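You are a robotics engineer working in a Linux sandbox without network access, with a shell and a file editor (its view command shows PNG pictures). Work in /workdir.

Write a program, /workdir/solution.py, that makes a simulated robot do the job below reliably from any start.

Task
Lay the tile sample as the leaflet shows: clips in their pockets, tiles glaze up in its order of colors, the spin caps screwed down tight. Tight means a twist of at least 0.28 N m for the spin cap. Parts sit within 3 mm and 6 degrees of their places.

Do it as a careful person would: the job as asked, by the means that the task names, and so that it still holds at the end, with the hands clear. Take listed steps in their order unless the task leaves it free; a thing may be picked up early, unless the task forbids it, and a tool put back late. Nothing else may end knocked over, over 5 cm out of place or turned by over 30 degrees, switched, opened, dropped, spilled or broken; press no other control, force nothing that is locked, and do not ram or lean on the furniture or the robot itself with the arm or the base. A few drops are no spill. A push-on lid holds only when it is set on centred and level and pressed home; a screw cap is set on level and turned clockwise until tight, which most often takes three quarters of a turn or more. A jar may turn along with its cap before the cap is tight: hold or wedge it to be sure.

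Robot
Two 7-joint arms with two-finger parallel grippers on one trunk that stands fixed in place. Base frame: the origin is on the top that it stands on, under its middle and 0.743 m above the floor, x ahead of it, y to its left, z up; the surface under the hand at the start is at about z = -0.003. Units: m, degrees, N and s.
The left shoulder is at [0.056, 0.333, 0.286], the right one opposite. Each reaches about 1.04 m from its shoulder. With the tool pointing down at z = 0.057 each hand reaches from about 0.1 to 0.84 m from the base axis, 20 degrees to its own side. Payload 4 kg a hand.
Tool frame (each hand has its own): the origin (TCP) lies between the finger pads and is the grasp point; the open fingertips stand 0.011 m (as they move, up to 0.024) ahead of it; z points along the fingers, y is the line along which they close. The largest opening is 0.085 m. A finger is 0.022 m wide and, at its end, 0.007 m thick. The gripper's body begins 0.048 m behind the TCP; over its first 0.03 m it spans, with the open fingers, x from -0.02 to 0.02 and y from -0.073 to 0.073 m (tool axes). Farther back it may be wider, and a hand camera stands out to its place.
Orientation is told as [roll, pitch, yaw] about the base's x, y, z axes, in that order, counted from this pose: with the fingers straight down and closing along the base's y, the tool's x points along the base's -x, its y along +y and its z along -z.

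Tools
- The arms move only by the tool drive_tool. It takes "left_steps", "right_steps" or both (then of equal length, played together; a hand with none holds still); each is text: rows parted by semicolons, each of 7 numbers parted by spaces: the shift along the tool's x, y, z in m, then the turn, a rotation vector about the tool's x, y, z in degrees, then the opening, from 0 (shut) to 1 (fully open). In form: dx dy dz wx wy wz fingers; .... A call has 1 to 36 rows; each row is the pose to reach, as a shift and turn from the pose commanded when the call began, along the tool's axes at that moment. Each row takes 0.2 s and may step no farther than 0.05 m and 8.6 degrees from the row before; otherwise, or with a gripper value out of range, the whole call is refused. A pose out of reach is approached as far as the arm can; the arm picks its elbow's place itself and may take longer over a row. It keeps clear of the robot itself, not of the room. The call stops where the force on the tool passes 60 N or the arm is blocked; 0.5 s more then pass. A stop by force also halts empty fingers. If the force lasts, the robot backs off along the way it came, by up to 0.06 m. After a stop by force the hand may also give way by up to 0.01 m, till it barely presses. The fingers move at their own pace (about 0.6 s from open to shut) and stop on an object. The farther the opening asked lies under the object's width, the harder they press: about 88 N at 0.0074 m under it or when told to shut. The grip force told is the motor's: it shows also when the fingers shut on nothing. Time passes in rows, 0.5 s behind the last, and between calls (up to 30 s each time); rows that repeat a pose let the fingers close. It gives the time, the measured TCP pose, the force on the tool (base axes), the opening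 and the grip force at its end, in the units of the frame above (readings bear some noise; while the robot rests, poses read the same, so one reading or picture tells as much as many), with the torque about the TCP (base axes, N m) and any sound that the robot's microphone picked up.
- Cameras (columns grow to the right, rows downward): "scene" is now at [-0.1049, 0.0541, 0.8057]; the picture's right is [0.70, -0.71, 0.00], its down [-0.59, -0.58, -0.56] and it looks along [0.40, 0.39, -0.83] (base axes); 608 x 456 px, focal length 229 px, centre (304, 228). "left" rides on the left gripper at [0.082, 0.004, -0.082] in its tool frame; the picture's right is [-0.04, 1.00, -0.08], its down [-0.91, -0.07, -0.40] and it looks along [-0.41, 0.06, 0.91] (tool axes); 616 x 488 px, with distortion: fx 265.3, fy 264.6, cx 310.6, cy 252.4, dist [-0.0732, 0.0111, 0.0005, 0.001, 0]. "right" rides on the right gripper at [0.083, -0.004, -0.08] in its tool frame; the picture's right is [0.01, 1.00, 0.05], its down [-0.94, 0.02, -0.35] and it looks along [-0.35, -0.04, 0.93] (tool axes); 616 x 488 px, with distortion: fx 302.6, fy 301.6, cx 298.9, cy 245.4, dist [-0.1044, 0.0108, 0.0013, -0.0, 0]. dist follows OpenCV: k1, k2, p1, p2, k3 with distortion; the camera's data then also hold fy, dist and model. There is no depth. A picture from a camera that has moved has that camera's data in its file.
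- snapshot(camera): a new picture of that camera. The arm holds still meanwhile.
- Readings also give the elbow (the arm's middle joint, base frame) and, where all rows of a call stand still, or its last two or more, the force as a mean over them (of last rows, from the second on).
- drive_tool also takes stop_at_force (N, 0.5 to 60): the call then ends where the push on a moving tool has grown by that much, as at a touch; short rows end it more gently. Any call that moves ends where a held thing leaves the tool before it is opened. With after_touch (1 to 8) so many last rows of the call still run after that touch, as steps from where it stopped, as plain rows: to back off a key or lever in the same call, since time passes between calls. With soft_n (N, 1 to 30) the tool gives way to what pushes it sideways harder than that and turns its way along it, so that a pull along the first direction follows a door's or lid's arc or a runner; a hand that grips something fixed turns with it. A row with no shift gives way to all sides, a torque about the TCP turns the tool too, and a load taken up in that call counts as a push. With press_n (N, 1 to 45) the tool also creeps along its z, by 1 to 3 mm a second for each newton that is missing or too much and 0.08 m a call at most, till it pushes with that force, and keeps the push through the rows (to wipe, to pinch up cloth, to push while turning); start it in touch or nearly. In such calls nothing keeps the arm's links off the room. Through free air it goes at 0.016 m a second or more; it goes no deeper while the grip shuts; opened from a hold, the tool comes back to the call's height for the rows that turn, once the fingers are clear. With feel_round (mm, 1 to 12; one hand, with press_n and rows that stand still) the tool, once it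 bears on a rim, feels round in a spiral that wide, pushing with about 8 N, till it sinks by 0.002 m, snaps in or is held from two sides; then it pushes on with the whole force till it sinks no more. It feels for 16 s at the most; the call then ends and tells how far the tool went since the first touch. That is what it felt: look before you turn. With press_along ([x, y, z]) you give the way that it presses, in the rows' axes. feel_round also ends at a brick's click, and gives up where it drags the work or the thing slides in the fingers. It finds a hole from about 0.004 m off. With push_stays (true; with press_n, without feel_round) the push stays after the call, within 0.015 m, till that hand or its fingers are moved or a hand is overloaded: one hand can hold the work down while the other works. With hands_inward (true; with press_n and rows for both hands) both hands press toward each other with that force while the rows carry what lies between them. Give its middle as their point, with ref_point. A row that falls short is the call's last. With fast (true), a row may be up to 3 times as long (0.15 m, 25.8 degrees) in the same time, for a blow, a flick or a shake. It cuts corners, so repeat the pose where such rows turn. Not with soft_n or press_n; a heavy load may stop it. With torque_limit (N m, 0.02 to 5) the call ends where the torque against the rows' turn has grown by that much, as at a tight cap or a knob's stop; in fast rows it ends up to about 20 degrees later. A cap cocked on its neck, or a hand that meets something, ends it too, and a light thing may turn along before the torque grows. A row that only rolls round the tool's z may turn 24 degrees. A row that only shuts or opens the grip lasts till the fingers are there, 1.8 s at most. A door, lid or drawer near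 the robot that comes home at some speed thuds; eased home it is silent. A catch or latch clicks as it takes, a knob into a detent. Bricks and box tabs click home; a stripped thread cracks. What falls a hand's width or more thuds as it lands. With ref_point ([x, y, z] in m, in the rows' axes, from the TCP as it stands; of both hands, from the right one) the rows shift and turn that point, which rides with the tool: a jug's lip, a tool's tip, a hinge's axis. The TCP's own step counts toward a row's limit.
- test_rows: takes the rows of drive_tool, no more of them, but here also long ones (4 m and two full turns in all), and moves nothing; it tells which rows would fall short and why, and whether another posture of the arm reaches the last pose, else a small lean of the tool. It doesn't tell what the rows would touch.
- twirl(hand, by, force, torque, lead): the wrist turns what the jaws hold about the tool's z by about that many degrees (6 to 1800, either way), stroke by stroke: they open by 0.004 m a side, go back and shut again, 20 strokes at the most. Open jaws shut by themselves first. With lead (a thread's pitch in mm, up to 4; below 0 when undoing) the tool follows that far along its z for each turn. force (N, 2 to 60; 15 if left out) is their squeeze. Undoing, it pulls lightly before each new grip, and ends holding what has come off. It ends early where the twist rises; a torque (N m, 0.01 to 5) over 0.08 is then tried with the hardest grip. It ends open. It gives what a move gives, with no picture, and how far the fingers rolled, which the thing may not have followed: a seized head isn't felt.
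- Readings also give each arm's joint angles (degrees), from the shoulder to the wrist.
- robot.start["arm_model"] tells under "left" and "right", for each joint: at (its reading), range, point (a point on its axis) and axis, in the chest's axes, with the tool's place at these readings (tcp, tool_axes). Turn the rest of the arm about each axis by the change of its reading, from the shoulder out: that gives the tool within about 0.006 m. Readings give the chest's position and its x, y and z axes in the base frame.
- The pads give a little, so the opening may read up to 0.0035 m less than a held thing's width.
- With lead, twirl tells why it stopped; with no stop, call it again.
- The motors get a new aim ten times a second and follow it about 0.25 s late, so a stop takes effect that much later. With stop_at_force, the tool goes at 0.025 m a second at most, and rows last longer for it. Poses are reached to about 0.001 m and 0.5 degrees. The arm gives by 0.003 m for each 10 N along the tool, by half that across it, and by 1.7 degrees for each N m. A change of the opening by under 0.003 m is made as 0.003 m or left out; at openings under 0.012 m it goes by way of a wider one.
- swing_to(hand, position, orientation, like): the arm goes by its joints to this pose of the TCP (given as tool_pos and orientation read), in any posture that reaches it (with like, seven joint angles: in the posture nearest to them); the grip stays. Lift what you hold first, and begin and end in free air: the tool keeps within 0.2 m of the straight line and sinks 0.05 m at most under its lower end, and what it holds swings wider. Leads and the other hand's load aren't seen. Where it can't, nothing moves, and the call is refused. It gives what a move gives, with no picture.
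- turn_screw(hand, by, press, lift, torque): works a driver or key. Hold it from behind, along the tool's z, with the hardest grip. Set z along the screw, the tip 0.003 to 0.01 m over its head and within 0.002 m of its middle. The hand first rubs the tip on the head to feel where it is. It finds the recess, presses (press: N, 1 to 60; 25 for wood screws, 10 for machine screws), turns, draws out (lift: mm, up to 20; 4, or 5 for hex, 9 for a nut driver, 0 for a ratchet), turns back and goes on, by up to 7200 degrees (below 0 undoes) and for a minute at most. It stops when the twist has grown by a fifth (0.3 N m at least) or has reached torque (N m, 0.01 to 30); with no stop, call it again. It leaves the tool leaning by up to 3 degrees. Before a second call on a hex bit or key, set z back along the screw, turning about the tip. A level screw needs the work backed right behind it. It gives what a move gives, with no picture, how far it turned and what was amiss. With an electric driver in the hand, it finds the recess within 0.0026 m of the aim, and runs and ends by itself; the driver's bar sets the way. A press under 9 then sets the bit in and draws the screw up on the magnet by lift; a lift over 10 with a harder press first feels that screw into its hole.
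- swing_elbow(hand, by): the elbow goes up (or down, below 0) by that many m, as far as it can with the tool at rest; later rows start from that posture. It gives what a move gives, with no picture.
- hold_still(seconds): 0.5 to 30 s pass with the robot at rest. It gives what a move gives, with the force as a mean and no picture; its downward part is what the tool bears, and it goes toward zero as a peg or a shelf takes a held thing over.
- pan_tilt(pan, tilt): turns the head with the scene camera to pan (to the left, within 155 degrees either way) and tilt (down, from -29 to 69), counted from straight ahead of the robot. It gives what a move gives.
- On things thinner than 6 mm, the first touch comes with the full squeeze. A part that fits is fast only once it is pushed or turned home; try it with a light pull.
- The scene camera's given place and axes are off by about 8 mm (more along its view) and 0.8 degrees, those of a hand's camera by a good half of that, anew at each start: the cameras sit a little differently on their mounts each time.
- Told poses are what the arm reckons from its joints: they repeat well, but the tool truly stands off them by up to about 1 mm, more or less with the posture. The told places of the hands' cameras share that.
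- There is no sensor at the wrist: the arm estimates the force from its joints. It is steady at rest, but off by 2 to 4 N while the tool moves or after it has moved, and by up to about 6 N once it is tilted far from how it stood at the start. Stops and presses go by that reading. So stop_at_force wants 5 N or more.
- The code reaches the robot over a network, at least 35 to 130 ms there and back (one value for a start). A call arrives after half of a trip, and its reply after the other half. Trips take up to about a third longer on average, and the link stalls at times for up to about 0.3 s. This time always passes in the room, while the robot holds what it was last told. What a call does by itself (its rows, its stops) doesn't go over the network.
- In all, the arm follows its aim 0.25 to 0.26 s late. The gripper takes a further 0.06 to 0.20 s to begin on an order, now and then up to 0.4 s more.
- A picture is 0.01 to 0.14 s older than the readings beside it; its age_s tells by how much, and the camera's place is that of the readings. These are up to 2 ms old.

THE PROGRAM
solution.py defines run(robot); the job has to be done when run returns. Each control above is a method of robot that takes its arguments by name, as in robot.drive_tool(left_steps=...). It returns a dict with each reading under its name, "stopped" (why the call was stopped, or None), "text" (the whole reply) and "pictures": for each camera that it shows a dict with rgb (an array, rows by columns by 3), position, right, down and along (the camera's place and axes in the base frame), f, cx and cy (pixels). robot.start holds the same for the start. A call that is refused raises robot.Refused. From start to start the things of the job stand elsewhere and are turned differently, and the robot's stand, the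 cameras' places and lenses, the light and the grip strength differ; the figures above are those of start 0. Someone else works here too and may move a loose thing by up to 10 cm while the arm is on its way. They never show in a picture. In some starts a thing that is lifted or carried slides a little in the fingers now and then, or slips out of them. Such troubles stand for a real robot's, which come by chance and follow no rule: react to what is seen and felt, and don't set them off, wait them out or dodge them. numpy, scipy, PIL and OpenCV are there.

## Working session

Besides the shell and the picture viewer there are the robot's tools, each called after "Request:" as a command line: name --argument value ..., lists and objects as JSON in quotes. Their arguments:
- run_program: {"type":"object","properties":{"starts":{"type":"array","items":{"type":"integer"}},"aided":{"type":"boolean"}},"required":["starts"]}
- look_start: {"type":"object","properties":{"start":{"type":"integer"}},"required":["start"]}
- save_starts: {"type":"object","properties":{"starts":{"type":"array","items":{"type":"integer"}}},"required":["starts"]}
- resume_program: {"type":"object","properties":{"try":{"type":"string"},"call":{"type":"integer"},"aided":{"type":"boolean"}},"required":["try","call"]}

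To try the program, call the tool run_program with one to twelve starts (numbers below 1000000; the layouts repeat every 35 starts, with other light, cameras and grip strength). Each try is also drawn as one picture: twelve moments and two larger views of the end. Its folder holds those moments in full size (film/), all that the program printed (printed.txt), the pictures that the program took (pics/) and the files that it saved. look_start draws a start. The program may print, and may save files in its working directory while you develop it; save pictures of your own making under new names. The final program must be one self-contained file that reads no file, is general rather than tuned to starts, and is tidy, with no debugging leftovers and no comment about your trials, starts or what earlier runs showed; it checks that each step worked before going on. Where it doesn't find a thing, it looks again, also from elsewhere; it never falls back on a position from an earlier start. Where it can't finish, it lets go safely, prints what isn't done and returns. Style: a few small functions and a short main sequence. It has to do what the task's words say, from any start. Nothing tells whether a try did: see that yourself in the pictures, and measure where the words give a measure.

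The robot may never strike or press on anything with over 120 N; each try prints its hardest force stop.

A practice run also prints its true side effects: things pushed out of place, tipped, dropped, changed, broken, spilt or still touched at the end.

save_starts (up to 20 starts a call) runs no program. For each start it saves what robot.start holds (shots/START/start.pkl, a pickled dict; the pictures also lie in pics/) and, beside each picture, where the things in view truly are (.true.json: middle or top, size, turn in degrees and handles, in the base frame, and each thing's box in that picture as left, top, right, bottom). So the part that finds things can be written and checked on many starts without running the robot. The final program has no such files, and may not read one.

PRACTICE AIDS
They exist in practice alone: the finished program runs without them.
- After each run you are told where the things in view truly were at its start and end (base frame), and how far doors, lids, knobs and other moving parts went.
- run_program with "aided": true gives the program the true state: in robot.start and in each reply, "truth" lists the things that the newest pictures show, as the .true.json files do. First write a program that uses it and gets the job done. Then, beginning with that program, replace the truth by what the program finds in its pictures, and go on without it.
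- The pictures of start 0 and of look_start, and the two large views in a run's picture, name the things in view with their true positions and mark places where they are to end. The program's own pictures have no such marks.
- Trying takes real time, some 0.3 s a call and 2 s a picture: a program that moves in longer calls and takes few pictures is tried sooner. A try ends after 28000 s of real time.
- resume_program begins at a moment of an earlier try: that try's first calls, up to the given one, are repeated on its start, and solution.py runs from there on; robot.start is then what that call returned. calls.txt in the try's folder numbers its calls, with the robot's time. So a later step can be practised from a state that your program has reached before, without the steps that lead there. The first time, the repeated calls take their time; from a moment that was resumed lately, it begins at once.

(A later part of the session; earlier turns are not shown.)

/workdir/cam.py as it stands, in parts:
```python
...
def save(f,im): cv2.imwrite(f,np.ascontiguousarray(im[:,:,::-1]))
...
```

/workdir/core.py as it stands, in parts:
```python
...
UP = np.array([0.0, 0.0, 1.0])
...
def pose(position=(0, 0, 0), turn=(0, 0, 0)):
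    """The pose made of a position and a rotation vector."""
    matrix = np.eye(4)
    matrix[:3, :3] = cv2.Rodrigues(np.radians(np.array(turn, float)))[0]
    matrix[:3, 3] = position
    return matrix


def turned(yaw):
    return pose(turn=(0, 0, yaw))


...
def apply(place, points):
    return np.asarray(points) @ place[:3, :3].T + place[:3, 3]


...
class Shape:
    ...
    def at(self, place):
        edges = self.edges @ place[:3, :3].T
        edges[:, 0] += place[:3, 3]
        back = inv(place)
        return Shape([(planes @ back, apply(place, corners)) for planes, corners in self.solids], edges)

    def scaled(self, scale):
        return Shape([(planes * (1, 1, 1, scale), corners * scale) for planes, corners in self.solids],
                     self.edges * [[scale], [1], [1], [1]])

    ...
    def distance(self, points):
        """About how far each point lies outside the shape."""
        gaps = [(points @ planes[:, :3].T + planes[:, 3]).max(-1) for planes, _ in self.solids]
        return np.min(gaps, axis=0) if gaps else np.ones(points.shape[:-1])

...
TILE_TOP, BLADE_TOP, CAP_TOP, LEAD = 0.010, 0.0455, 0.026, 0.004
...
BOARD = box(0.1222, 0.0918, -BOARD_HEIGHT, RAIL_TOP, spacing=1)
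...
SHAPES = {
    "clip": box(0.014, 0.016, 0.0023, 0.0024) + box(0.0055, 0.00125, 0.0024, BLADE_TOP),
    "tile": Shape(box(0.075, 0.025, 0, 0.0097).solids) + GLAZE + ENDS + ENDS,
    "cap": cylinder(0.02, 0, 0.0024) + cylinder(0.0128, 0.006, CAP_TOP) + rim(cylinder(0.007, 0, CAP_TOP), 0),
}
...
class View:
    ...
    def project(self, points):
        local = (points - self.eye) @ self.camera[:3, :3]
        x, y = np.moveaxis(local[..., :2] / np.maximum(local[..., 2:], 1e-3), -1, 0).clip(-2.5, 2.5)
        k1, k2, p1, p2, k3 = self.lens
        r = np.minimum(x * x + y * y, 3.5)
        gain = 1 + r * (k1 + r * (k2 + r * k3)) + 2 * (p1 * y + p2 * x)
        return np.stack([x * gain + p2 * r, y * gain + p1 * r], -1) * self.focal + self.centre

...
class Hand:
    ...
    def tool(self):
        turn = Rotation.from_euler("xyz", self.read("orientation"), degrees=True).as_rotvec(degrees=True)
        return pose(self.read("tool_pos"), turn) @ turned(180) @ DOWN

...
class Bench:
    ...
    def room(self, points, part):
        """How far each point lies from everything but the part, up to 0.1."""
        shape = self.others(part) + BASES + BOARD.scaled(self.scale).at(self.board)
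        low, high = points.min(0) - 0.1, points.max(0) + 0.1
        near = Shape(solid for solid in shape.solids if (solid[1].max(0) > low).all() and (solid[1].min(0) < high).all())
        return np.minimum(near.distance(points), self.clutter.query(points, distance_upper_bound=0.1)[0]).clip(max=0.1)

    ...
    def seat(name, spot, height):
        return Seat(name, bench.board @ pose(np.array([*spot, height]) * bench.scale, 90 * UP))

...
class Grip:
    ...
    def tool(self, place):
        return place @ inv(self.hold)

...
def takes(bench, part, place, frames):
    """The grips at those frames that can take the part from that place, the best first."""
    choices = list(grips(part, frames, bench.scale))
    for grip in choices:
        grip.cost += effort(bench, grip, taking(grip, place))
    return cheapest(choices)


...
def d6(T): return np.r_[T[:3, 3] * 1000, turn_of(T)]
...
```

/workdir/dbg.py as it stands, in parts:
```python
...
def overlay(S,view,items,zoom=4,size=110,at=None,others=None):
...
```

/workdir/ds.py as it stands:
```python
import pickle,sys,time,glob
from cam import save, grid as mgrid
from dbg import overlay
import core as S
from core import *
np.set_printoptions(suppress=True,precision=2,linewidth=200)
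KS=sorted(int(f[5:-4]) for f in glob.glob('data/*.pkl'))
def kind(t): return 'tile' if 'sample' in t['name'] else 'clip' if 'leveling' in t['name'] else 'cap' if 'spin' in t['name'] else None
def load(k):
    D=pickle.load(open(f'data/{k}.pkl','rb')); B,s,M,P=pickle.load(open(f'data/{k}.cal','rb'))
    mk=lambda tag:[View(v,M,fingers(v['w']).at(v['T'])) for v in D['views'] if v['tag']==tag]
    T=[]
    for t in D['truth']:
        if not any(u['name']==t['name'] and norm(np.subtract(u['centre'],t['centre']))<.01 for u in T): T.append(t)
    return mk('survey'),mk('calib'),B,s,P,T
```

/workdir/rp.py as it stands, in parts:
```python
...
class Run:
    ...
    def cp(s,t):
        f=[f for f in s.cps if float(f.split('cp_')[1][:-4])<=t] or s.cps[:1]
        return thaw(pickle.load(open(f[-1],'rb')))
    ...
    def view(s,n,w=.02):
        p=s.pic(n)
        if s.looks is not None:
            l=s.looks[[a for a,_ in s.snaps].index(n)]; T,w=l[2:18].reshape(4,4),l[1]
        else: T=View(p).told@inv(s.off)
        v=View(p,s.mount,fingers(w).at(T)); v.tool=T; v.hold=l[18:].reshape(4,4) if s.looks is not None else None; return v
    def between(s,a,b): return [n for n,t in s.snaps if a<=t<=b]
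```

```bash
cd /workdir; cd runs; sed -n '/PLAN fetch cap/,$p' 027_start37/log.txt | cut -c1-150 | head -64; for s in 39 42 45; do echo == $s; grep -m1 -B7 -A7 TROUBLE 027_start$s/log.txt | cut -c1-170; done
```

```text
PLAN fetch cap final 0.0 0.1 w 0.0254 pitch 0 [-59.3 543.4 29.1 3.1 0.0 0.0] [-39.1 458.9 52.1 -56.2 -0.0 -0.0] 668.6 real 725
  seen cap 0.8 [-0.5 0.6 0.0 0.0 0.0 0.0]
  seen cap 0.93 [-0.1 0.1 0.0 0.0 0.0 0.0]
  gripped 0.0256 0.0254 [0.1 -0.3 0.1 0.0 0.1 -0.3] [-0.4, 0.5, 0.9]
  held 0.88 [0.5 0.0 0.1 -0.0 0.3 -0.0] 0.7 0.0256 
  held 0.71 [0.2 0.1 0.2 -0.0 0.6 0.0] 0.8 0.0256 
  touch {} [0.3 -0.3 15.8 -0.3 0.3 0.1] [-1.5, 1.2, 2.2]
PLAN reach cap final 0 0.1 w 0.0254 pitch 0 [-39.1 458.9 52.1 -56.2 -0.0 -0.0] 712.5 real 761
  AFTER cap 0.96 [-0.0 0.1 15.2 0.0 0.0 0.0]
  stroke 4 0 -0.01 [-1.4, 3.3, 1.9] [0.1 0.0 8.8 0.0 0.5 -119.9]
  AFTER cap 0.93 [-0.7 -0.5 9.7 -0.0 -0.5 -0.0]
  stroke 9 0 0.04 [-0.6, 0.6, 1.5] [-0.4 -0.4 3.3 -0.2 0.4 -120.2]
  AFTER cap 0.38 [-1.3 -0.3 9.8 -0.1 -0.1 -0.0]
TROUBLE the cap is not in its seat 819.0
let go 0.0388 0.1 [-0.8, 0.2, 1.3] [416.2 40.0 55.2] 819.0
parts wh 0.61 ca 0.98 ca 0.95
PLAN reach cap final 0 0.1 w 0.0254 pitch 0 [-39.1 458.9 52.1 -56.2 -0.0 -0.0] 874.3 real 939
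  AFTER cap 0.95 [0.2 -0.4 4.1 0.2 0.2 0.0]
  stroke 2 1 0.16 [0.2, -0.3, -0.1] [0.3 -0.4 1.5 0.2 0.3 -50.0]
  AFTER cap 0.89 [-0.2 -0.5 1.2 -0.1 0.2 0.0]
  stroke 3 2 0.37 [-0.2, 0.6, 1.7] [-0.1 0.0 1.4 0.1 -0.1 -21.6]
  AFTER cap 0.83 [-0.0 -0.4 0.6 -0.4 0.1 0.0]
  stroke 4 3 0.45 [-0.8, -0.8, 1.1] [0.6 -0.5 0.6 0.1 -0.3 -25.5]
PLAN fetch cap final 0.1 0.3 w 0.0254 pitch 5 [-74.8 395.0 30.0 55.6 -4.1 2.8] [-53.1 482.2 53.0 -57.2 4.2 2.7] 951.3 real 1019
  seen cap 0.97 [0.0 0.6 -0.0 0.0 0.0 -0.0]
  seen cap 0.95 [-0.4 0.1 -0.0 0.0 0.0 0.0]
  gripped 0.0256 0.0254 [0.1 -0.3 -0.1 0.2 -0.2 -0.1] [-0.7, 0.5, -0.6]
  held 0.88 [0.3 0.1 -0.2 -0.1 0.6 0.0] 0.8 0.0256 
  held 0.88 [-0.2 0.2 -0.0 -0.1 -0.0 0.0] 0.3 0.0252 
  touch {} [-0.4 -0.5 15.7 -0.1 0.1 0.2] [-0.9, 3.4, 2.2]
PLAN reach cap final 0 0.1 w 0.0254 pitch 0 [-50.2 467.6 52.1 -60.1 -0.0 -0.0] 996.2 real 1060
  AFTER cap 0.67 [-0.2 -0.1 15.3 0.0 0.1 0.0]
  stroke 4 0 -0.01 [-0.6, 0.5, 0.2] [0.3 0.2 9.0 -0.1 0.5 -120.5]
  AFTER cap 0.76 [-0.0 0.2 9.5 -0.0 -0.2 -0.0]
  stroke 9 0 0.03 [1.1, 1.1, 0.5] [0.1 0.5 3.0 0.1 0.4 -120.6]
  AFTER cap 0.7 [0.1 0.1 3.0 -0.3 -0.4 -0.0]
  stroke 12 1 0.48 [-1.7, 0.1, 0.5] [-0.2 0.3 0.2 -0.1 0.1 -96.1]
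PLAN fetch cap final 0.2 0.5 w 0.0254 pitch -10 [-68.3 596.2 30.6 -2.8 -0.5 -10.0] [-39.5 357.5 53.7 -70.7 -9.4 -3.3] 1141.3 real 1227
  seen cap 0.97 [-0.5 0.7 0.0 -0.0 0.0 0.0]
  seen cap 0.97 [0.2 0.1 0.0 -0.0 -0.0 0.0]
  gripped 0.026 0.0254 [0.1 0.2 -0.0 0.0 0.1 -0.1] [-0.5, 0.5, 0.7]
  held 1.0 [0.6 -0.3 -0.7 0.1 -0.3 0.0] 1.0 0.026 
  held 0.71 [0.2 0.2 0.4 -0.0 -0.2 0.0] 0.5 0.026 
  touch {} [-0.2 0.7 16.0 0.2 -0.1 -0.0] [-1.2, 1.0, 1.6]
PLAN reach cap final 0 0.1 w 0.0254 pitch 0 [-47.5 379.7 52.1 -62.7 -0.0 -0.0] 1180.7 real 1266
  AFTER cap 0.84 [0.2 -0.1 15.9 0.2 0.1 -0.0]
  stroke 4 0 0.02 [-2.1, -0.5, 0.8] [0.0 -0.0 9.4 -0.0 -0.1 -119.9]
  AFTER cap 0.76 [-0.2 0.1 9.3 -0.0 -0.6 -0.0]
  stroke 9 0 0.02 [-1.7, -0.4, -1.2] [-0.1 -0.0 2.4 0.0 -0.5 -119.6]
  AFTER cap 0.27 [-0.9 0.1 9.7 0.2 -0.2 -0.0]
TROUBLE the cap is not in its seat 1286.3
let go 0.0388 0.1 [-0.7, 0.8, -0.5] [316.4 50.3 54.4] 1286.3
NO ROUTE [-76.9 502.4 339.8 -80.0 -0.0 -20.0] (row 8: joint 6 at its end (1 is at the shoulder); short by 0.009 m and 0.0 degrees; no clear posture re
NO ROUTE [-76.9 502.4 339.8 80.0 -0.0 -20.0] (row 12: joint 6 at its end (1 is at the shoulder); short by 0.015 m and 2.0 degrees; no clear posture re
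parts or 0.74 [338.5  10.   11.1  -1.    0.5  84.1] wh 0.60
PLAN reach cap final 0 0.1 w 0.0254 pitch 0 [-47.5 379.7 52.1 -62.7 -0.0 -0.0] 1350.7 real 1488
  AFTER cap 0.73 [0.7 -0.4 4.0 0.5 -0.0 0.0]
  stroke 2 1 0.37 [-0.4, 1.0, 1.1] [0.7 -0.0 0.7 -0.1 0.0 -26.7]
  AFTER cap 0.84 [0.3 -0.4 1.0 0.3 -0.3 -0.0]
  stroke 3 2 0.47 [-1.1, -0.3, -0.3] [-0.1 -0.5 0.9 0.1 0.2 -70.2]
let go 0.038 0.0 [-1.9, -0.5, 1.2] [316.4 49.3 109.0] 1421.3
== 39
  press {} [-0.1 -0.4 -0.5 -0.0 -0.0 -0.1] [-1.1, 0.9, 8.6]
  AFTER clip 0.76 [0.4 -0.3 -0.4 -0.1 0.1 0.2]
PLAN fetch green tile final 2.7 4.9 w 0.0521 pitch 30 [-22.5 255.8 26.1 19.6 -10.0 28.3] [-51.0 567.6 49.5 -36.0 17.6 24.2] 397.3 real 477
  seen green tile 0.92 [-0.7 -0.1 0.0 0.0 -0.0 -0.1]
  seen green tile 0.78 [1.4 0.3 0.1 -0.0 -0.0 0.1]
  gripped 0.0521 0.0521 [-0.1 0.3 -0.6 -0.3 0.0 -0.2] [-0.8, 0.3, 0.7]
  held 0.44 [-0.9 -0.2 0.7 0.2 0.2 0.2] 1.5 0.0521 
TROUBLE the green tile has slipped 415.5
let go 0.0521 82.3 [-0.7, -0.1, -1.4] [175.7 238.2 86.8] 415.5
PLAN put down green tile STAGE 0 2.2 w 0.0521 pitch 30 [-109.6 576.5 26.8 -50.4 23.1 19.1] 417.8 real 494
parts gr 1.00 wh 1.00 or 1.00 bl 1.00 ca 0.96 ca 0.93 ca 0.92
PLAN fetch green tile final 2.3 2.4 w 0.0521 pitch 5 [-89.9 472.9 24.3 109.7 -4.7 -1.7] [-39.6 453.8 47.6 -47.4 3.7 3.4] 497.8 real 651
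  unreachable (row 16: the arm would meet the robot's body; short by 0.011 m and 102.0 degrees; another posture of the arm r 48
  seen green tile 1.0 [-0.1 0.1 0.1 0.0 0.0 -0.2]
  seen green tile 0.94 [-0.2 -0.2 0.1 0.0 0.0 0.3]
== 42
  press {} [0.3 0.5 -0.8 0.0 -0.1 0.1] [-2.3, -0.2, 8.2]
  AFTER clip 0.82 [-0.0 -0.7 -0.9 0.3 0.2 0.2]
PLAN fetch clip final 0.1 0.3 w 0.0023 pitch 5 [-56.7 343.8 35.8 84.8 -5.0 0.5] [-47.4 375.5 55.3 -49.2 3.8 3.3] 334.5 real 434
  seen clip 0.82 [0.4 -0.1 -0.0 -0.0 0.0 -0.8]
  seen clip 0.84 [0.2 0.2 0.0 0.0 -0.0 0.1]
  gripped 0.0027 0.0023 [0.2 -0.3 0.5 -0.5 -0.0 0.2] [0.6, 0.9, -0.9]
   ! stopped in row 7 (left hand): the held thing left the tool; the commanded pose is now the measured one 
TROUBLE stopped in row 7 (left hand): the held thing left the tool; the commanded pose is now the measured one 357.1
let go 0.0 27.6 [0.5, 0.5, 0.5] [230.5 34.0 97.6] 357.1
parts wh 1.00 bl 1.00 or 1.00 gr 1.00 cl 0.80 ca 0.94 ca 0.92 ca 0.91
PLAN fetch clip final 0.7 1.8 w 0.0023 pitch 20 [-44.2 360.9 37.2 69.3 -18.7 7.1] [-55.6 433.7 56.7 -40.9 13.1 15.2] 418.4 real 535
  unreachable (row 19: the arm would meet the robot's body; short by 0.003 m and 53.0 degrees; another posture of the arm re 4
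  seen clip 0.89 [-0.1 -0.3 0.0 -0.0 0.0 0.3]
  seen clip 0.91 [-0.1 0.1 0.0 -0.0 0.0 -0.2]
  gripped 0.0027 0.0023 [-0.2 -0.3 -0.2 0.1 0.2 -0.1] [0.8, 0.1, -0.6]
== 45
  probe -0.2 [-80.0 -0.0 0.0]
PLAN fetch white tile final 0.1 0.2 w 0.0471 pitch 0 [-6.6 402.4 19.6 -76.2 0.0 -0.0] [-36.7 397.0 41.3 -46.9 0.0 0.0] 432.9 real 479
  seen white tile 1.0 [-0.6 -0.1 0.1 -0.0 -0.0 0.1]
  seen white tile 1.0 [0.2 -0.0 0.1 -0.0 -0.0 -0.1]
  gripped 0.0472 0.0471 [-0.2 0.1 0.2 -0.0 0.1 0.3] [-0.6, 1.2, 1.8]
  held 0.99 [0.4 -0.3 2.1 0.1 -0.2 -0.2] 2.4 0.0472 
   ! stopped in row 7 (left hand): the held thing left the tool; the commanded pose is now the measured one 
TROUBLE stopped in row 7 (left hand): the held thing left the tool; the commanded pose is now the measured one 454.0
let go 0.0369 0.0 [-0.9, 0.5, 2.4] [422.3 163.8 91.3] 454.0
parts or 1.00 wh 1.00 bl 0.94 gr 0.82 [427.1  98.8   7.7  -0.5  -0.6  95.6] ca 0.98 ca 0.95 ca 0.91
TROUBLE there is no way to fetch the part 510.6
let go 0.0853 0.1 [-1.0, 1.1, 1.6] [452.6 100.1 336.7] 510.6
parts wh 1.00 or 0.98 bl 0.95 ca 0.98 ca 0.93 ca 0.92
TROUBLE there is no way to fetch the part 612.2
let go 0.0853 0.0 [-1.0, 0.9, 2.0] [482.7 103.7 337.0] 612.2
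```

```bash
cd /workdir/runs; grep -n "!" 027_start37/log.txt | cut -c1-200; sed -n '/PLAN fetch green/,$p' 027_start42/log.txt | grep -v "seen\|gripped\|square" | cut -c1-130 | head -58; echo; grep -m1 -B9 -A5 TROUBLE 027_start41/log.txt | cut -c1-190
```

```text
61:   ! stopped in row 5 (left hand): the force on the tool passed its limit at 60 N (the readings are from after the stop); the commanded pose is now the measured one 
PLAN fetch green tile final 0.1 0.3 w 0.0462 pitch 5 [-8.2 283.7 21.6 -84.1 5.0 0.5] [-41.2 496.2 43.0 -55.3 4.1 2.9] 517.5 real 6
  held 0.95 [0.0 0.2 0.3 -0.2 -0.3 -0.0] 0.8 0.046 
  held 0.92 [-0.3 -0.2 -0.6 0.1 0.6 0.0] 1.3 0.046 
  touch [0.1 -0.2 -0.4 0.1 0.1 -0.2] [-2.4, 0.4, 1.3]
  AFTER green tile 0.97 [-0.6 -0.6 -0.8 0.2 -0.5 0.5]
  probe -0.2 [-80.0 -0.0 0.0]
PLAN fetch white tile STAGE 3.9 9.0 w 0.0462 pitch 35 [-9.3 251.9 23.3 42.6 -23.7 25.8] [-55.5 555.2 22.9 75.5 -33.9 8.7] 568.7 re
  held 0.97 [-3.0 0.0 2.3 -0.3 -0.0 -0.0] 3.9 0.046 SLID
PLAN fetch white tile final 1.0 1.2 w 0.0462 pitch 5 [-75.0 539.6 21.3 95.0 -5.0 -0.4] [-44.8 456.3 43.0 -51.8 3.9 3.1] 613.5 real
  unreachable (row 21: the arm would meet the robot's body; short by 0.002 m and 54.0 degrees; another posture of the arm re 10
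  held 1.0 [0.3 -0.2 -1.2 0.1 -0.0 0.1] 1.3 0.046 
  held 1.0 [1.3 -0.2 -0.9 0.1 -0.3 0.1] 1.8 0.046 
  touch [0.7 -0.1 4.1 0.1 0.1 0.0] [1.3, 1.5, 0.3]
  AFTER white tile 1.0 [-0.7 1.3 1.3 -0.4 0.3 0.4]
  probe 0.2 [80.0 -0.0 -0.0]
PLAN fetch orange tile final 0.1 0.9 w 0.0462 pitch 0 [-10.8 468.7 20.6 83.0 -0.0 0.0] [-46.0 400.1 42.1 -50.5 0.0 0.0] 677.1 real
  held 1.0 [0.4 -0.2 -1.2 0.1 -0.1 0.0] 1.4 0.046 
  held 0.99 [0.8 -0.2 -1.3 0.0 0.2 -0.0] 1.8 0.046 
  touch [0.5 0.8 4.3 0.4 0.0 0.1] [0.7, 1.7, -1.1]
  AFTER orange tile 0.99 [-0.6 -1.0 0.8 -1.0 0.9 -0.6]
  probe 0.0 [-80.0 -0.0 0.0]
PLAN fetch blue tile final 0.1 0.3 w 0.0462 pitch 0 [-9.7 370.7 20.7 -82.1 -0.0 0.0] [-51.0 363.2 42.2 -45.5 0.0 0.0] 738.2 real 8
  held 1.0 [0.1 -0.1 -0.4 -0.0 -0.1 -0.0] 0.5 0.046 
  held 1.0 [0.5 -0.3 -0.9 -0.0 -0.1 -0.0] 1.1 0.046 
  touch [-0.0 0.2 4.7 -0.4 -0.0 0.1] [1.6, 0.3, -0.4]
  AFTER blue tile 1.0 [0.0 0.0 1.4 -1.5 1.1 -0.3]
  probe 0.0 [-80.0 -0.0 0.0]
PLAN fetch cap final 0.0 0.1 w 0.0251 pitch 0 [-88.1 461.1 27.3 -2.7 0.0 0.0] [-36.1 440.7 50.1 -60.4 0.0 0.0] 792.7 real 865
  held 0.95 [-0.4 -0.2 -0.2 0.1 0.5 -0.0] 0.5 0.0252 
  held 0.78 [-0.9 0.1 0.3 -0.0 0.7 0.0] 0.9 0.0252 
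  touch {} [-0.1 -0.2 12.8 -0.0 0.1 -0.0] [1.1, 0.2, 0.1]
PLAN reach cap final 0 0.1 w 0.0251 pitch 0 [-36.1 440.7 50.1 -60.4 0.0 0.0] 844.9 real 909
  AFTER cap 0.93 [-0.1 -0.1 12.7 0.3 0.4 0.0]
  stroke 4 0 0.03 [0.8, 0.3, -0.1] [-0.4 0.3 5.8 0.1 0.2 -120.1]
  AFTER cap 0.29 [-0.7 0.4 11.2 -0.2 0.2 0.0]
TROUBLE the cap is not in its seat 902.8
let go 0.0384 0.0 [0.8, 0.9, -0.1] [415.4 70.5 55.9] 902.8
NO ROUTE [-76.8 503.9 337.7 80.0 -0.0 -18.1] (row 11: joint 6 at its end (1 is at the shoulder); short by 0.011 m and 1.0 degrees;
parts gr 0.76 ca 0.92 ca 0.92
PLAN reach cap final 0 0.1 w 0.0251 pitch 0 [-36.1 440.7 50.1 -60.4 0.0 0.0] 967.6 real 1065
  AFTER cap 0.92 [0.1 -0.3 7.4 0.7 0.6 -0.0]
  stroke 4 0 0.6 [0.1, -4.4, 2.5] [-0.5 1.1 2.8 -0.1 -0.1 -118.8]
  AFTER cap 0.83 [0.2 0.3 2.2 0.2 0.4 0.0]
  stroke 5 1 0.2 [0.9, 1.1, -1.5] [1.7 1.1 3.0 -0.0 -0.1 -12.4]
  AFTER cap 0.83 [0.8 0.4 1.2 0.1 0.8 0.0]
  stroke 6 2 0.04 [0.4, 1.1, -0.8] [-0.8 0.9 1.8 0.1 0.3 -4.6]
  AFTER cap 0.54 [0.4 0.1 1.4 -0.0 1.0 0.0]
TROUBLE the cap is not in its seat 1067.0
let go 0.0384 0.1 [1.2, 0.7, -1.1] [414.9 70.9 51.8] 1067.0
parts gr 0.82 [435.1  28.6   9.8   0.8   2.2  82.7] ca 0.95 ca 0.92
PLAN reach cap final 0 0.1 w 0.0251 pitch 0 [-36.1 440.7 50.1 -60.4 0.0 0.0] 1121.7 real 1228
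  AFTER cap 0.91 [0.4 0.1 2.0 0.1 0.9 0.0]
  stroke 0 1 -0.05 [1.2, 0.2, -0.6] [0.5 1.0 2.0 0.1 -0.0 -4.4]
  AFTER cap 0.59 [0.5 0.2 1.9 0.1 1.2 0.0]
  stroke 1 2 0.69 [0.1, -0.2, -1.4] [-1.0 0.9 2.3 -0.1 0.0 -20.4]
PLAN fetch cap final 0.0 0.1 w 0.0251 pitch 0 [-65.9 469.1 27.3 0.4 0.0 -0.0] [-47.7 443.0 50.0 -63.9 0.0 0.0] 1164.7 real 1259
  held 1.0 [0.0 -0.1 -0.0 0.0 0.3 -0.0] 0.3 0.0248 
  held 0.68 [-0.7 -0.1 0.5 0.0 0.7 -0.0] 0.9 0.0248 

  seen green tile 0.98 [-0.2 -0.0 -0.0 0.0 -0.0 0.2]
  gripped 0.0468 0.047 [-0.4 -0.3 -0.0 0.1 -0.0 0.2] [-0.9, 1.5, 1.1]
  held 0.92 [-0.7 -0.3 0.8 0.1 -0.3 0.1] 1.4 0.0468 
NO ROUTE [-46.0 477.3 100.4 -48.5 -3.8 -3.3] (row 8: joint 4, 7 at its end (1 is at the shoulder); short by 0.003 m and 3.0 degrees; another posture of the
NO ROUTE [-46.0 477.3 100.4 -48.5 -3.8 -3.3] (row 15: joint 4, 7 at its end (1 is at the shoulder); short by 0.003 m and 4.0 degrees; another posture of th
NO ROUTE [-46.0 477.3 100.4 -48.5 -3.8 -3.3] (row 8: joint 4, 7 at its end (1 is at the shoulder); short by 0.003 m and 3.0 degrees; another posture of the
NO ROUTE [-46.0 477.3 100.4 -48.5 -3.8 -3.3] (row 15: joint 4, 7 at its end (1 is at the shoulder); short by 0.003 m and 4.0 degrees; another posture of th
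NO ROUTE [-46.0 477.3 100.4 -48.5 -3.8 -3.3] (row 8: joint 4, 7 at its end (1 is at the shoulder); short by 0.003 m and 3.0 degrees; another posture of the
NO ROUTE [-46.0 477.3 100.4 -48.5 -3.8 -3.3] (row 15: joint 4, 7 at its end (1 is at the shoulder); short by 0.003 m and 4.0 degrees; another posture of th
TROUBLE there is no clear way for the hand 383.8
let go 0.0468 50.3 [0.2, 0.9, -2.0] [110.1 82.9 96.5] 383.8
PLAN put down green tile STAGE 0 1.1 w 0.0468 pitch -5 [-69.4 614.5 26.6 -30.6 -2.5 -4.3] 385.8 real 484
  unreachable (row 23: the arm would meet the other arm; short by 0.009 m and 202.0 degrees; another posture of the arm reac 1
NO ROUTE [-69.4 614.5 86.6 -30.6 -2.5 -4.3] h
NO ROUTE [-69.4 614.5 86.6 -30.6 -2.5 -4.3] h
```

```bash
cd /workdir; cat dbg.py; grep -n "def save\|def grid" -A7 cam.py; cat runs/027_start*/log.txt | grep -h "SLID\|~" | cut -c1-120| sort | uniq -c | sort -rn | head -30; grep -h "stroke [0-9]* [1-9]" runs/027_start*/log.txt | awk '{printf "%s:%s(%s) ", $3,$4,$NF}'
```

```text
import numpy as np, cv2
from cam import grid, save, truth, load
import pickle
np.set_printoptions(suppress=True,precision=2,linewidth=170)
def overlay(S,view,items,zoom=4,size=110,at=None,others=None):
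    px=[S.outline(view,sh,T,others or S.Shape())[1] for sh,T in items]
    c=(px[0].min(0)+px[0].max(0))/2 if at is None and len(px[0]) else np.array(at if at is not None else (308,244))
    size=np.array([size,size]) if np.isscalar(size) else np.array(size)
    o=c-size/2
    M=np.array([[zoom,0,-o[0]*zoom],[0,zoom,-o[1]*zoom]],float)
    im=cv2.warpAffine(view.rgb,M,tuple((size*zoom).astype(int)),flags=cv2.INTER_CUBIC).clip(0,255).astype(np.uint8)
    for k,p in enumerate(px):
        for u in (p-o)*zoom: cv2.circle(im,(int(round(u[0])),int(round(u[1]))),1,[(0,255,255),(255,0,255),(0,255,0)][k%3],-1)
    return im
23:def grid(ims,cols):
24-    h=max(i.shape[0] for i in ims); w=max(i.shape[1] for i in ims)
25-    rows=(len(ims)+cols-1)//cols
26-    M=np.zeros((rows*h,cols*w,3),np.uint8)
27-    for k,i in enumerate(ims):
28-        if i.ndim==2: i=np.dstack([i]*3)
29-        M[(k//cols)*h:(k//cols)*h+i.shape[0],(k%cols)*w:(k%cols)*w+i.shape[1]]=i
30-    return M
31:def save(f,im): cv2.imwrite(f,np.ascontiguousarray(im[:,:,::-1]))
32-def truth(s):
33-    T={}
34-    out=[]
35-    for cam in('scene','left','right'):
36-        for t in json.load(open(f'shots/{s}/pics/000_{cam}.true.json'))['things']:
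37-            k=(t['name'],tuple(t['centre']))
38-            if k not in T: T[k]=1; out.append(t)
      1   held 1.0 [0.5 -0.1 0.6 0.0 2.2 -0.1] 4.1 0.0467 SLID
      1   held 0.97 [-3.0 0.0 2.3 -0.3 -0.0 -0.0] 3.9 0.046 SLID
      1   held 0.93 [0.9 -0.0 3.5 0.0 -0.4 -0.0] 3.7 0.0027 SLID
      1   held 0.92 [3.5 -0.1 -1.4 0.0 -3.2 -0.1] 3.9 0.0032 SLID
      1   held 0.91 [-2.5 -0.1 2.1 0.2 -0.1 0.2] 3.5 0.0525 SLID
      1   held 0.86 [3.1 -0.2 -2.3 0.2 -2.6 -0.1] 4.0 0.0136 SLID
1:0.16(-50.0]) 2:0.37(-21.6]) 3:0.45(-25.5]) 1:0.48(-96.1]) 1:0.37(-26.7]) 2:0.47(-70.2]) 1:0.08(-23.8]) 2:0.13(-2.8]) 3:0.57(-4.1]) 1:0.07(-29.9]) 1:0.02(-2.9]) 2:0.51(-2.3]) 1:-0.18(-42.8]) 2:0.28(-10.7]) 3:0.66(-12.6]) 1:0.08(-76.0]) 2:0.13(-4.8]) 3:0.39(-4.8]) 4:0.68(-4.0]) 1:0.23(-77.7]) 2:0.42(-2.1]) 1:0.13(-95.0]) 2:0.38(-22.9]) 3:0.56(-28.0]) 1:0.2(-12.4]) 2:0.04(-4.6]) 1:-0.05(-4.4]) 2:0.69(-20.4]) 1:0.16(-68.2]) 1:-0.01(-4.2]) 2:0.29(-2.8]) 3:0.7(-3.3]) 1:0.11(-50.5]) 2:0.37(-3.1]) 3:0.62(-4.0]) 1:0.3(-56.9]) 2:0.39(-3.9]) 3:0.8(-5.4]) 1:-0.11(-96.5]) 2:0.26(-1.8]) 3:0.6(-3.1]) 
```

```bash
cd /workdir; sed -n 52,66p runs/027_start37/log.txt | cut -c1-170; cat > v1.py <<'E'
from rp import *
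r=Run(sys.argv[1]); a,z=float(sys.argv[2]),float(sys.argv[3]); h,b=r.cp(a); ims=[]; seat=b.seats[int(sys.argv[4])]
for n in r.between(a,z):
    v=r.view(n)
    if norm(v.tool[:3,3]-seat.place[:3,3])<.15:
        im=overlay(S,v,[(SHAPES['cap'].scaled(.001),seat.place)],zoom=1.6,size=(250,200),at=v.project(seat.place[:3,3])); cv2.putText(im,'%d %.0f'%(n,dict(r.snaps)[n]),(5,20),0,.6,(255,255,0),2); ims.append(im)
save('o.png',mgrid(ims[:12],4))
E
python v1.py 027_start42 793 1200 7
```

```text
PLAN fetch white tile final 0.2 0.6 w 0.0467 pitch 5 [-78.3 511.7 23.2 78.3 -4.9 1.0] [-48.1 486.0 44.9 -47.1 3.7 3.4] 484.9 real 560
  seen white tile 1.0 [-1.0 0.5 0.0 0.0 -0.0 0.2]
  seen white tile 1.0 [-0.1 0.2 0.1 -0.0 -0.0 -0.0]
  gripped 0.0467 0.0467 [-0.2 0.3 -0.1 0.0 0.1 0.0] [0.2, 1.1, 1.7]
  held 1.0 [0.0 0.3 -0.7 -0.1 0.0 -0.0] 0.9 0.0467 
  held 1.0 [0.5 -0.1 0.6 0.0 2.2 -0.1] 4.1 0.0467 SLID
  square [0.1 -0.1 13.1 -0.1 0.2 -0.1]
  touch [-0.1 -1.1 4.1 -0.1 0.1 -0.1] [-0.8, 0.3, 1.8]
  AFTER white tile 1.0 [1.6 -0.5 2.6 -1.3 -1.1 -0.2]
   ! stopped in row 5 (left hand): the force on the tool passed its limit at 60 N (the readings are from after the stop); the commanded pose is now the measured one 
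  probe -0.4 [-20.0 -0.0 0.0]
PLAN fetch orange tile final 1.1 3.2 w 0.0467 pitch 15 [8.9 261.7 24.4 56.2 -12.5 8.3] [-56.8 492.3 46.2 -38.4 9.3 11.7] 546.1 real 614
  seen orange tile 0.96 [-0.2 0.5 0.0 0.0 0.0 -0.0]
  seen orange tile 0.92 [-0.1 0.0 0.1 0.0 0.0 0.0]
  gripped 0.0467 0.0467 [-0.6 -0.3 0.6 0.1 0.0 0.5] [-1.6, 0.8, 1.7]
```

View /workdir/o.png

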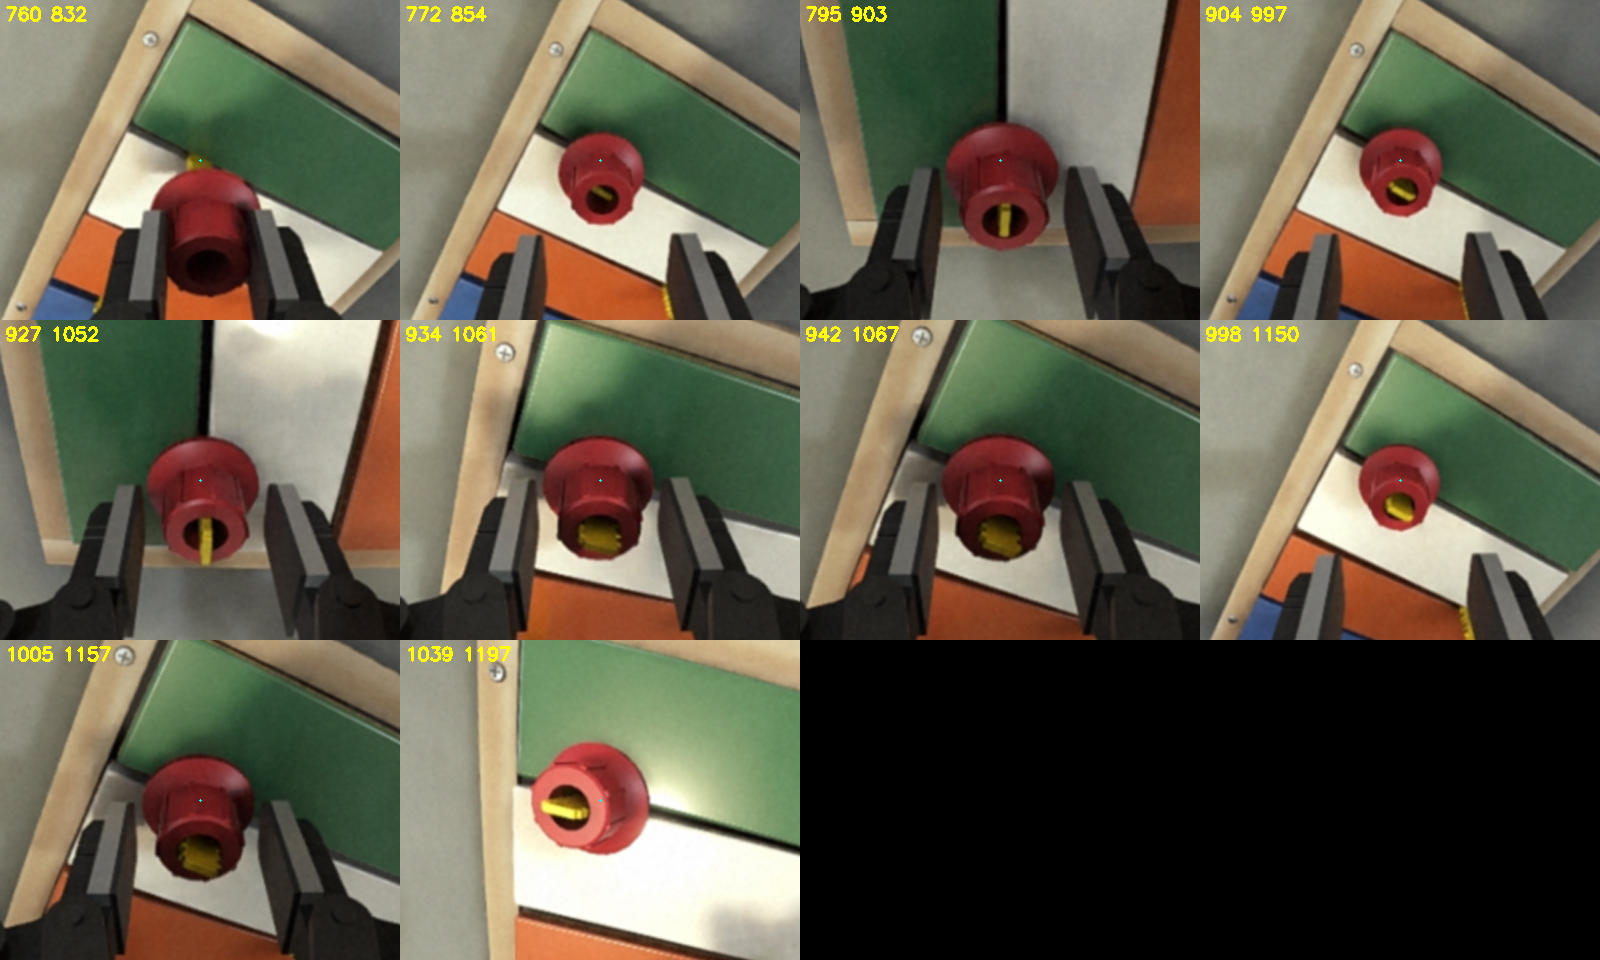

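```bash
cd /workdir; cat > t25.py <<'E'
from rp import *
r=Run('027_start45'); h,b=r.cp(615); p=[p for p in b.parts if p.name=='white tile'][0]
print(d6(p.place),b.room(apply(p.place,p.skin),p).min(),b.stand.distance(apply(p.place,p.skin)).min(),BOARD.scaled(b.scale).at(b.board).distance(apply(p.place,p.skin)).min())
T=takes(b, p, p.place, [(pose(TILE_TOP * UP, yaw * UP), 0, 0) for yaw in range(0, 180, 20)]); print(len(T))
print([round(1e3*min(b.room(apply(pose(apply(turned(y),(.04*s,0,0)))@p.place,p.skin),p).min() for s in(1,.6,.2)),1) for y in range(0,360,30)])
v=r.view(r.between(456,510)[0]); ims=[overlay(S,v,[(p.shape,p.place)],zoom=1.6,size=(380,300))]
r=Run('027_start39'); h,b=r.cp(398); p=[p for p in b.parts if p.name=='green tile'][0]
n=r.between(398,416); v=r.view(n[2]); ims.append(overlay(S,v,[(p.shape,v.tool@v.hold)],zoom=1.6,size=(380,300)))
save('o.png',mgrid(ims,2))
E
python t25.py
```

```text
[494.64 195.68  -6.87  -0.     0.    97.09] -0.00018557822521442918 -0.00018557822521442918 0.013969532004932228
127
[np.float64(-9.7), np.float64(-9.6), np.float64(-9.5), np.float64(-0.5), np.float64(-1.4), np.float64(-8.1), np.float64(-8.1), np.float64(-8.1), np.float64(-8.1), np.float64(0.3), np.float64(-9.4), np.float64(-9.6)]
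```

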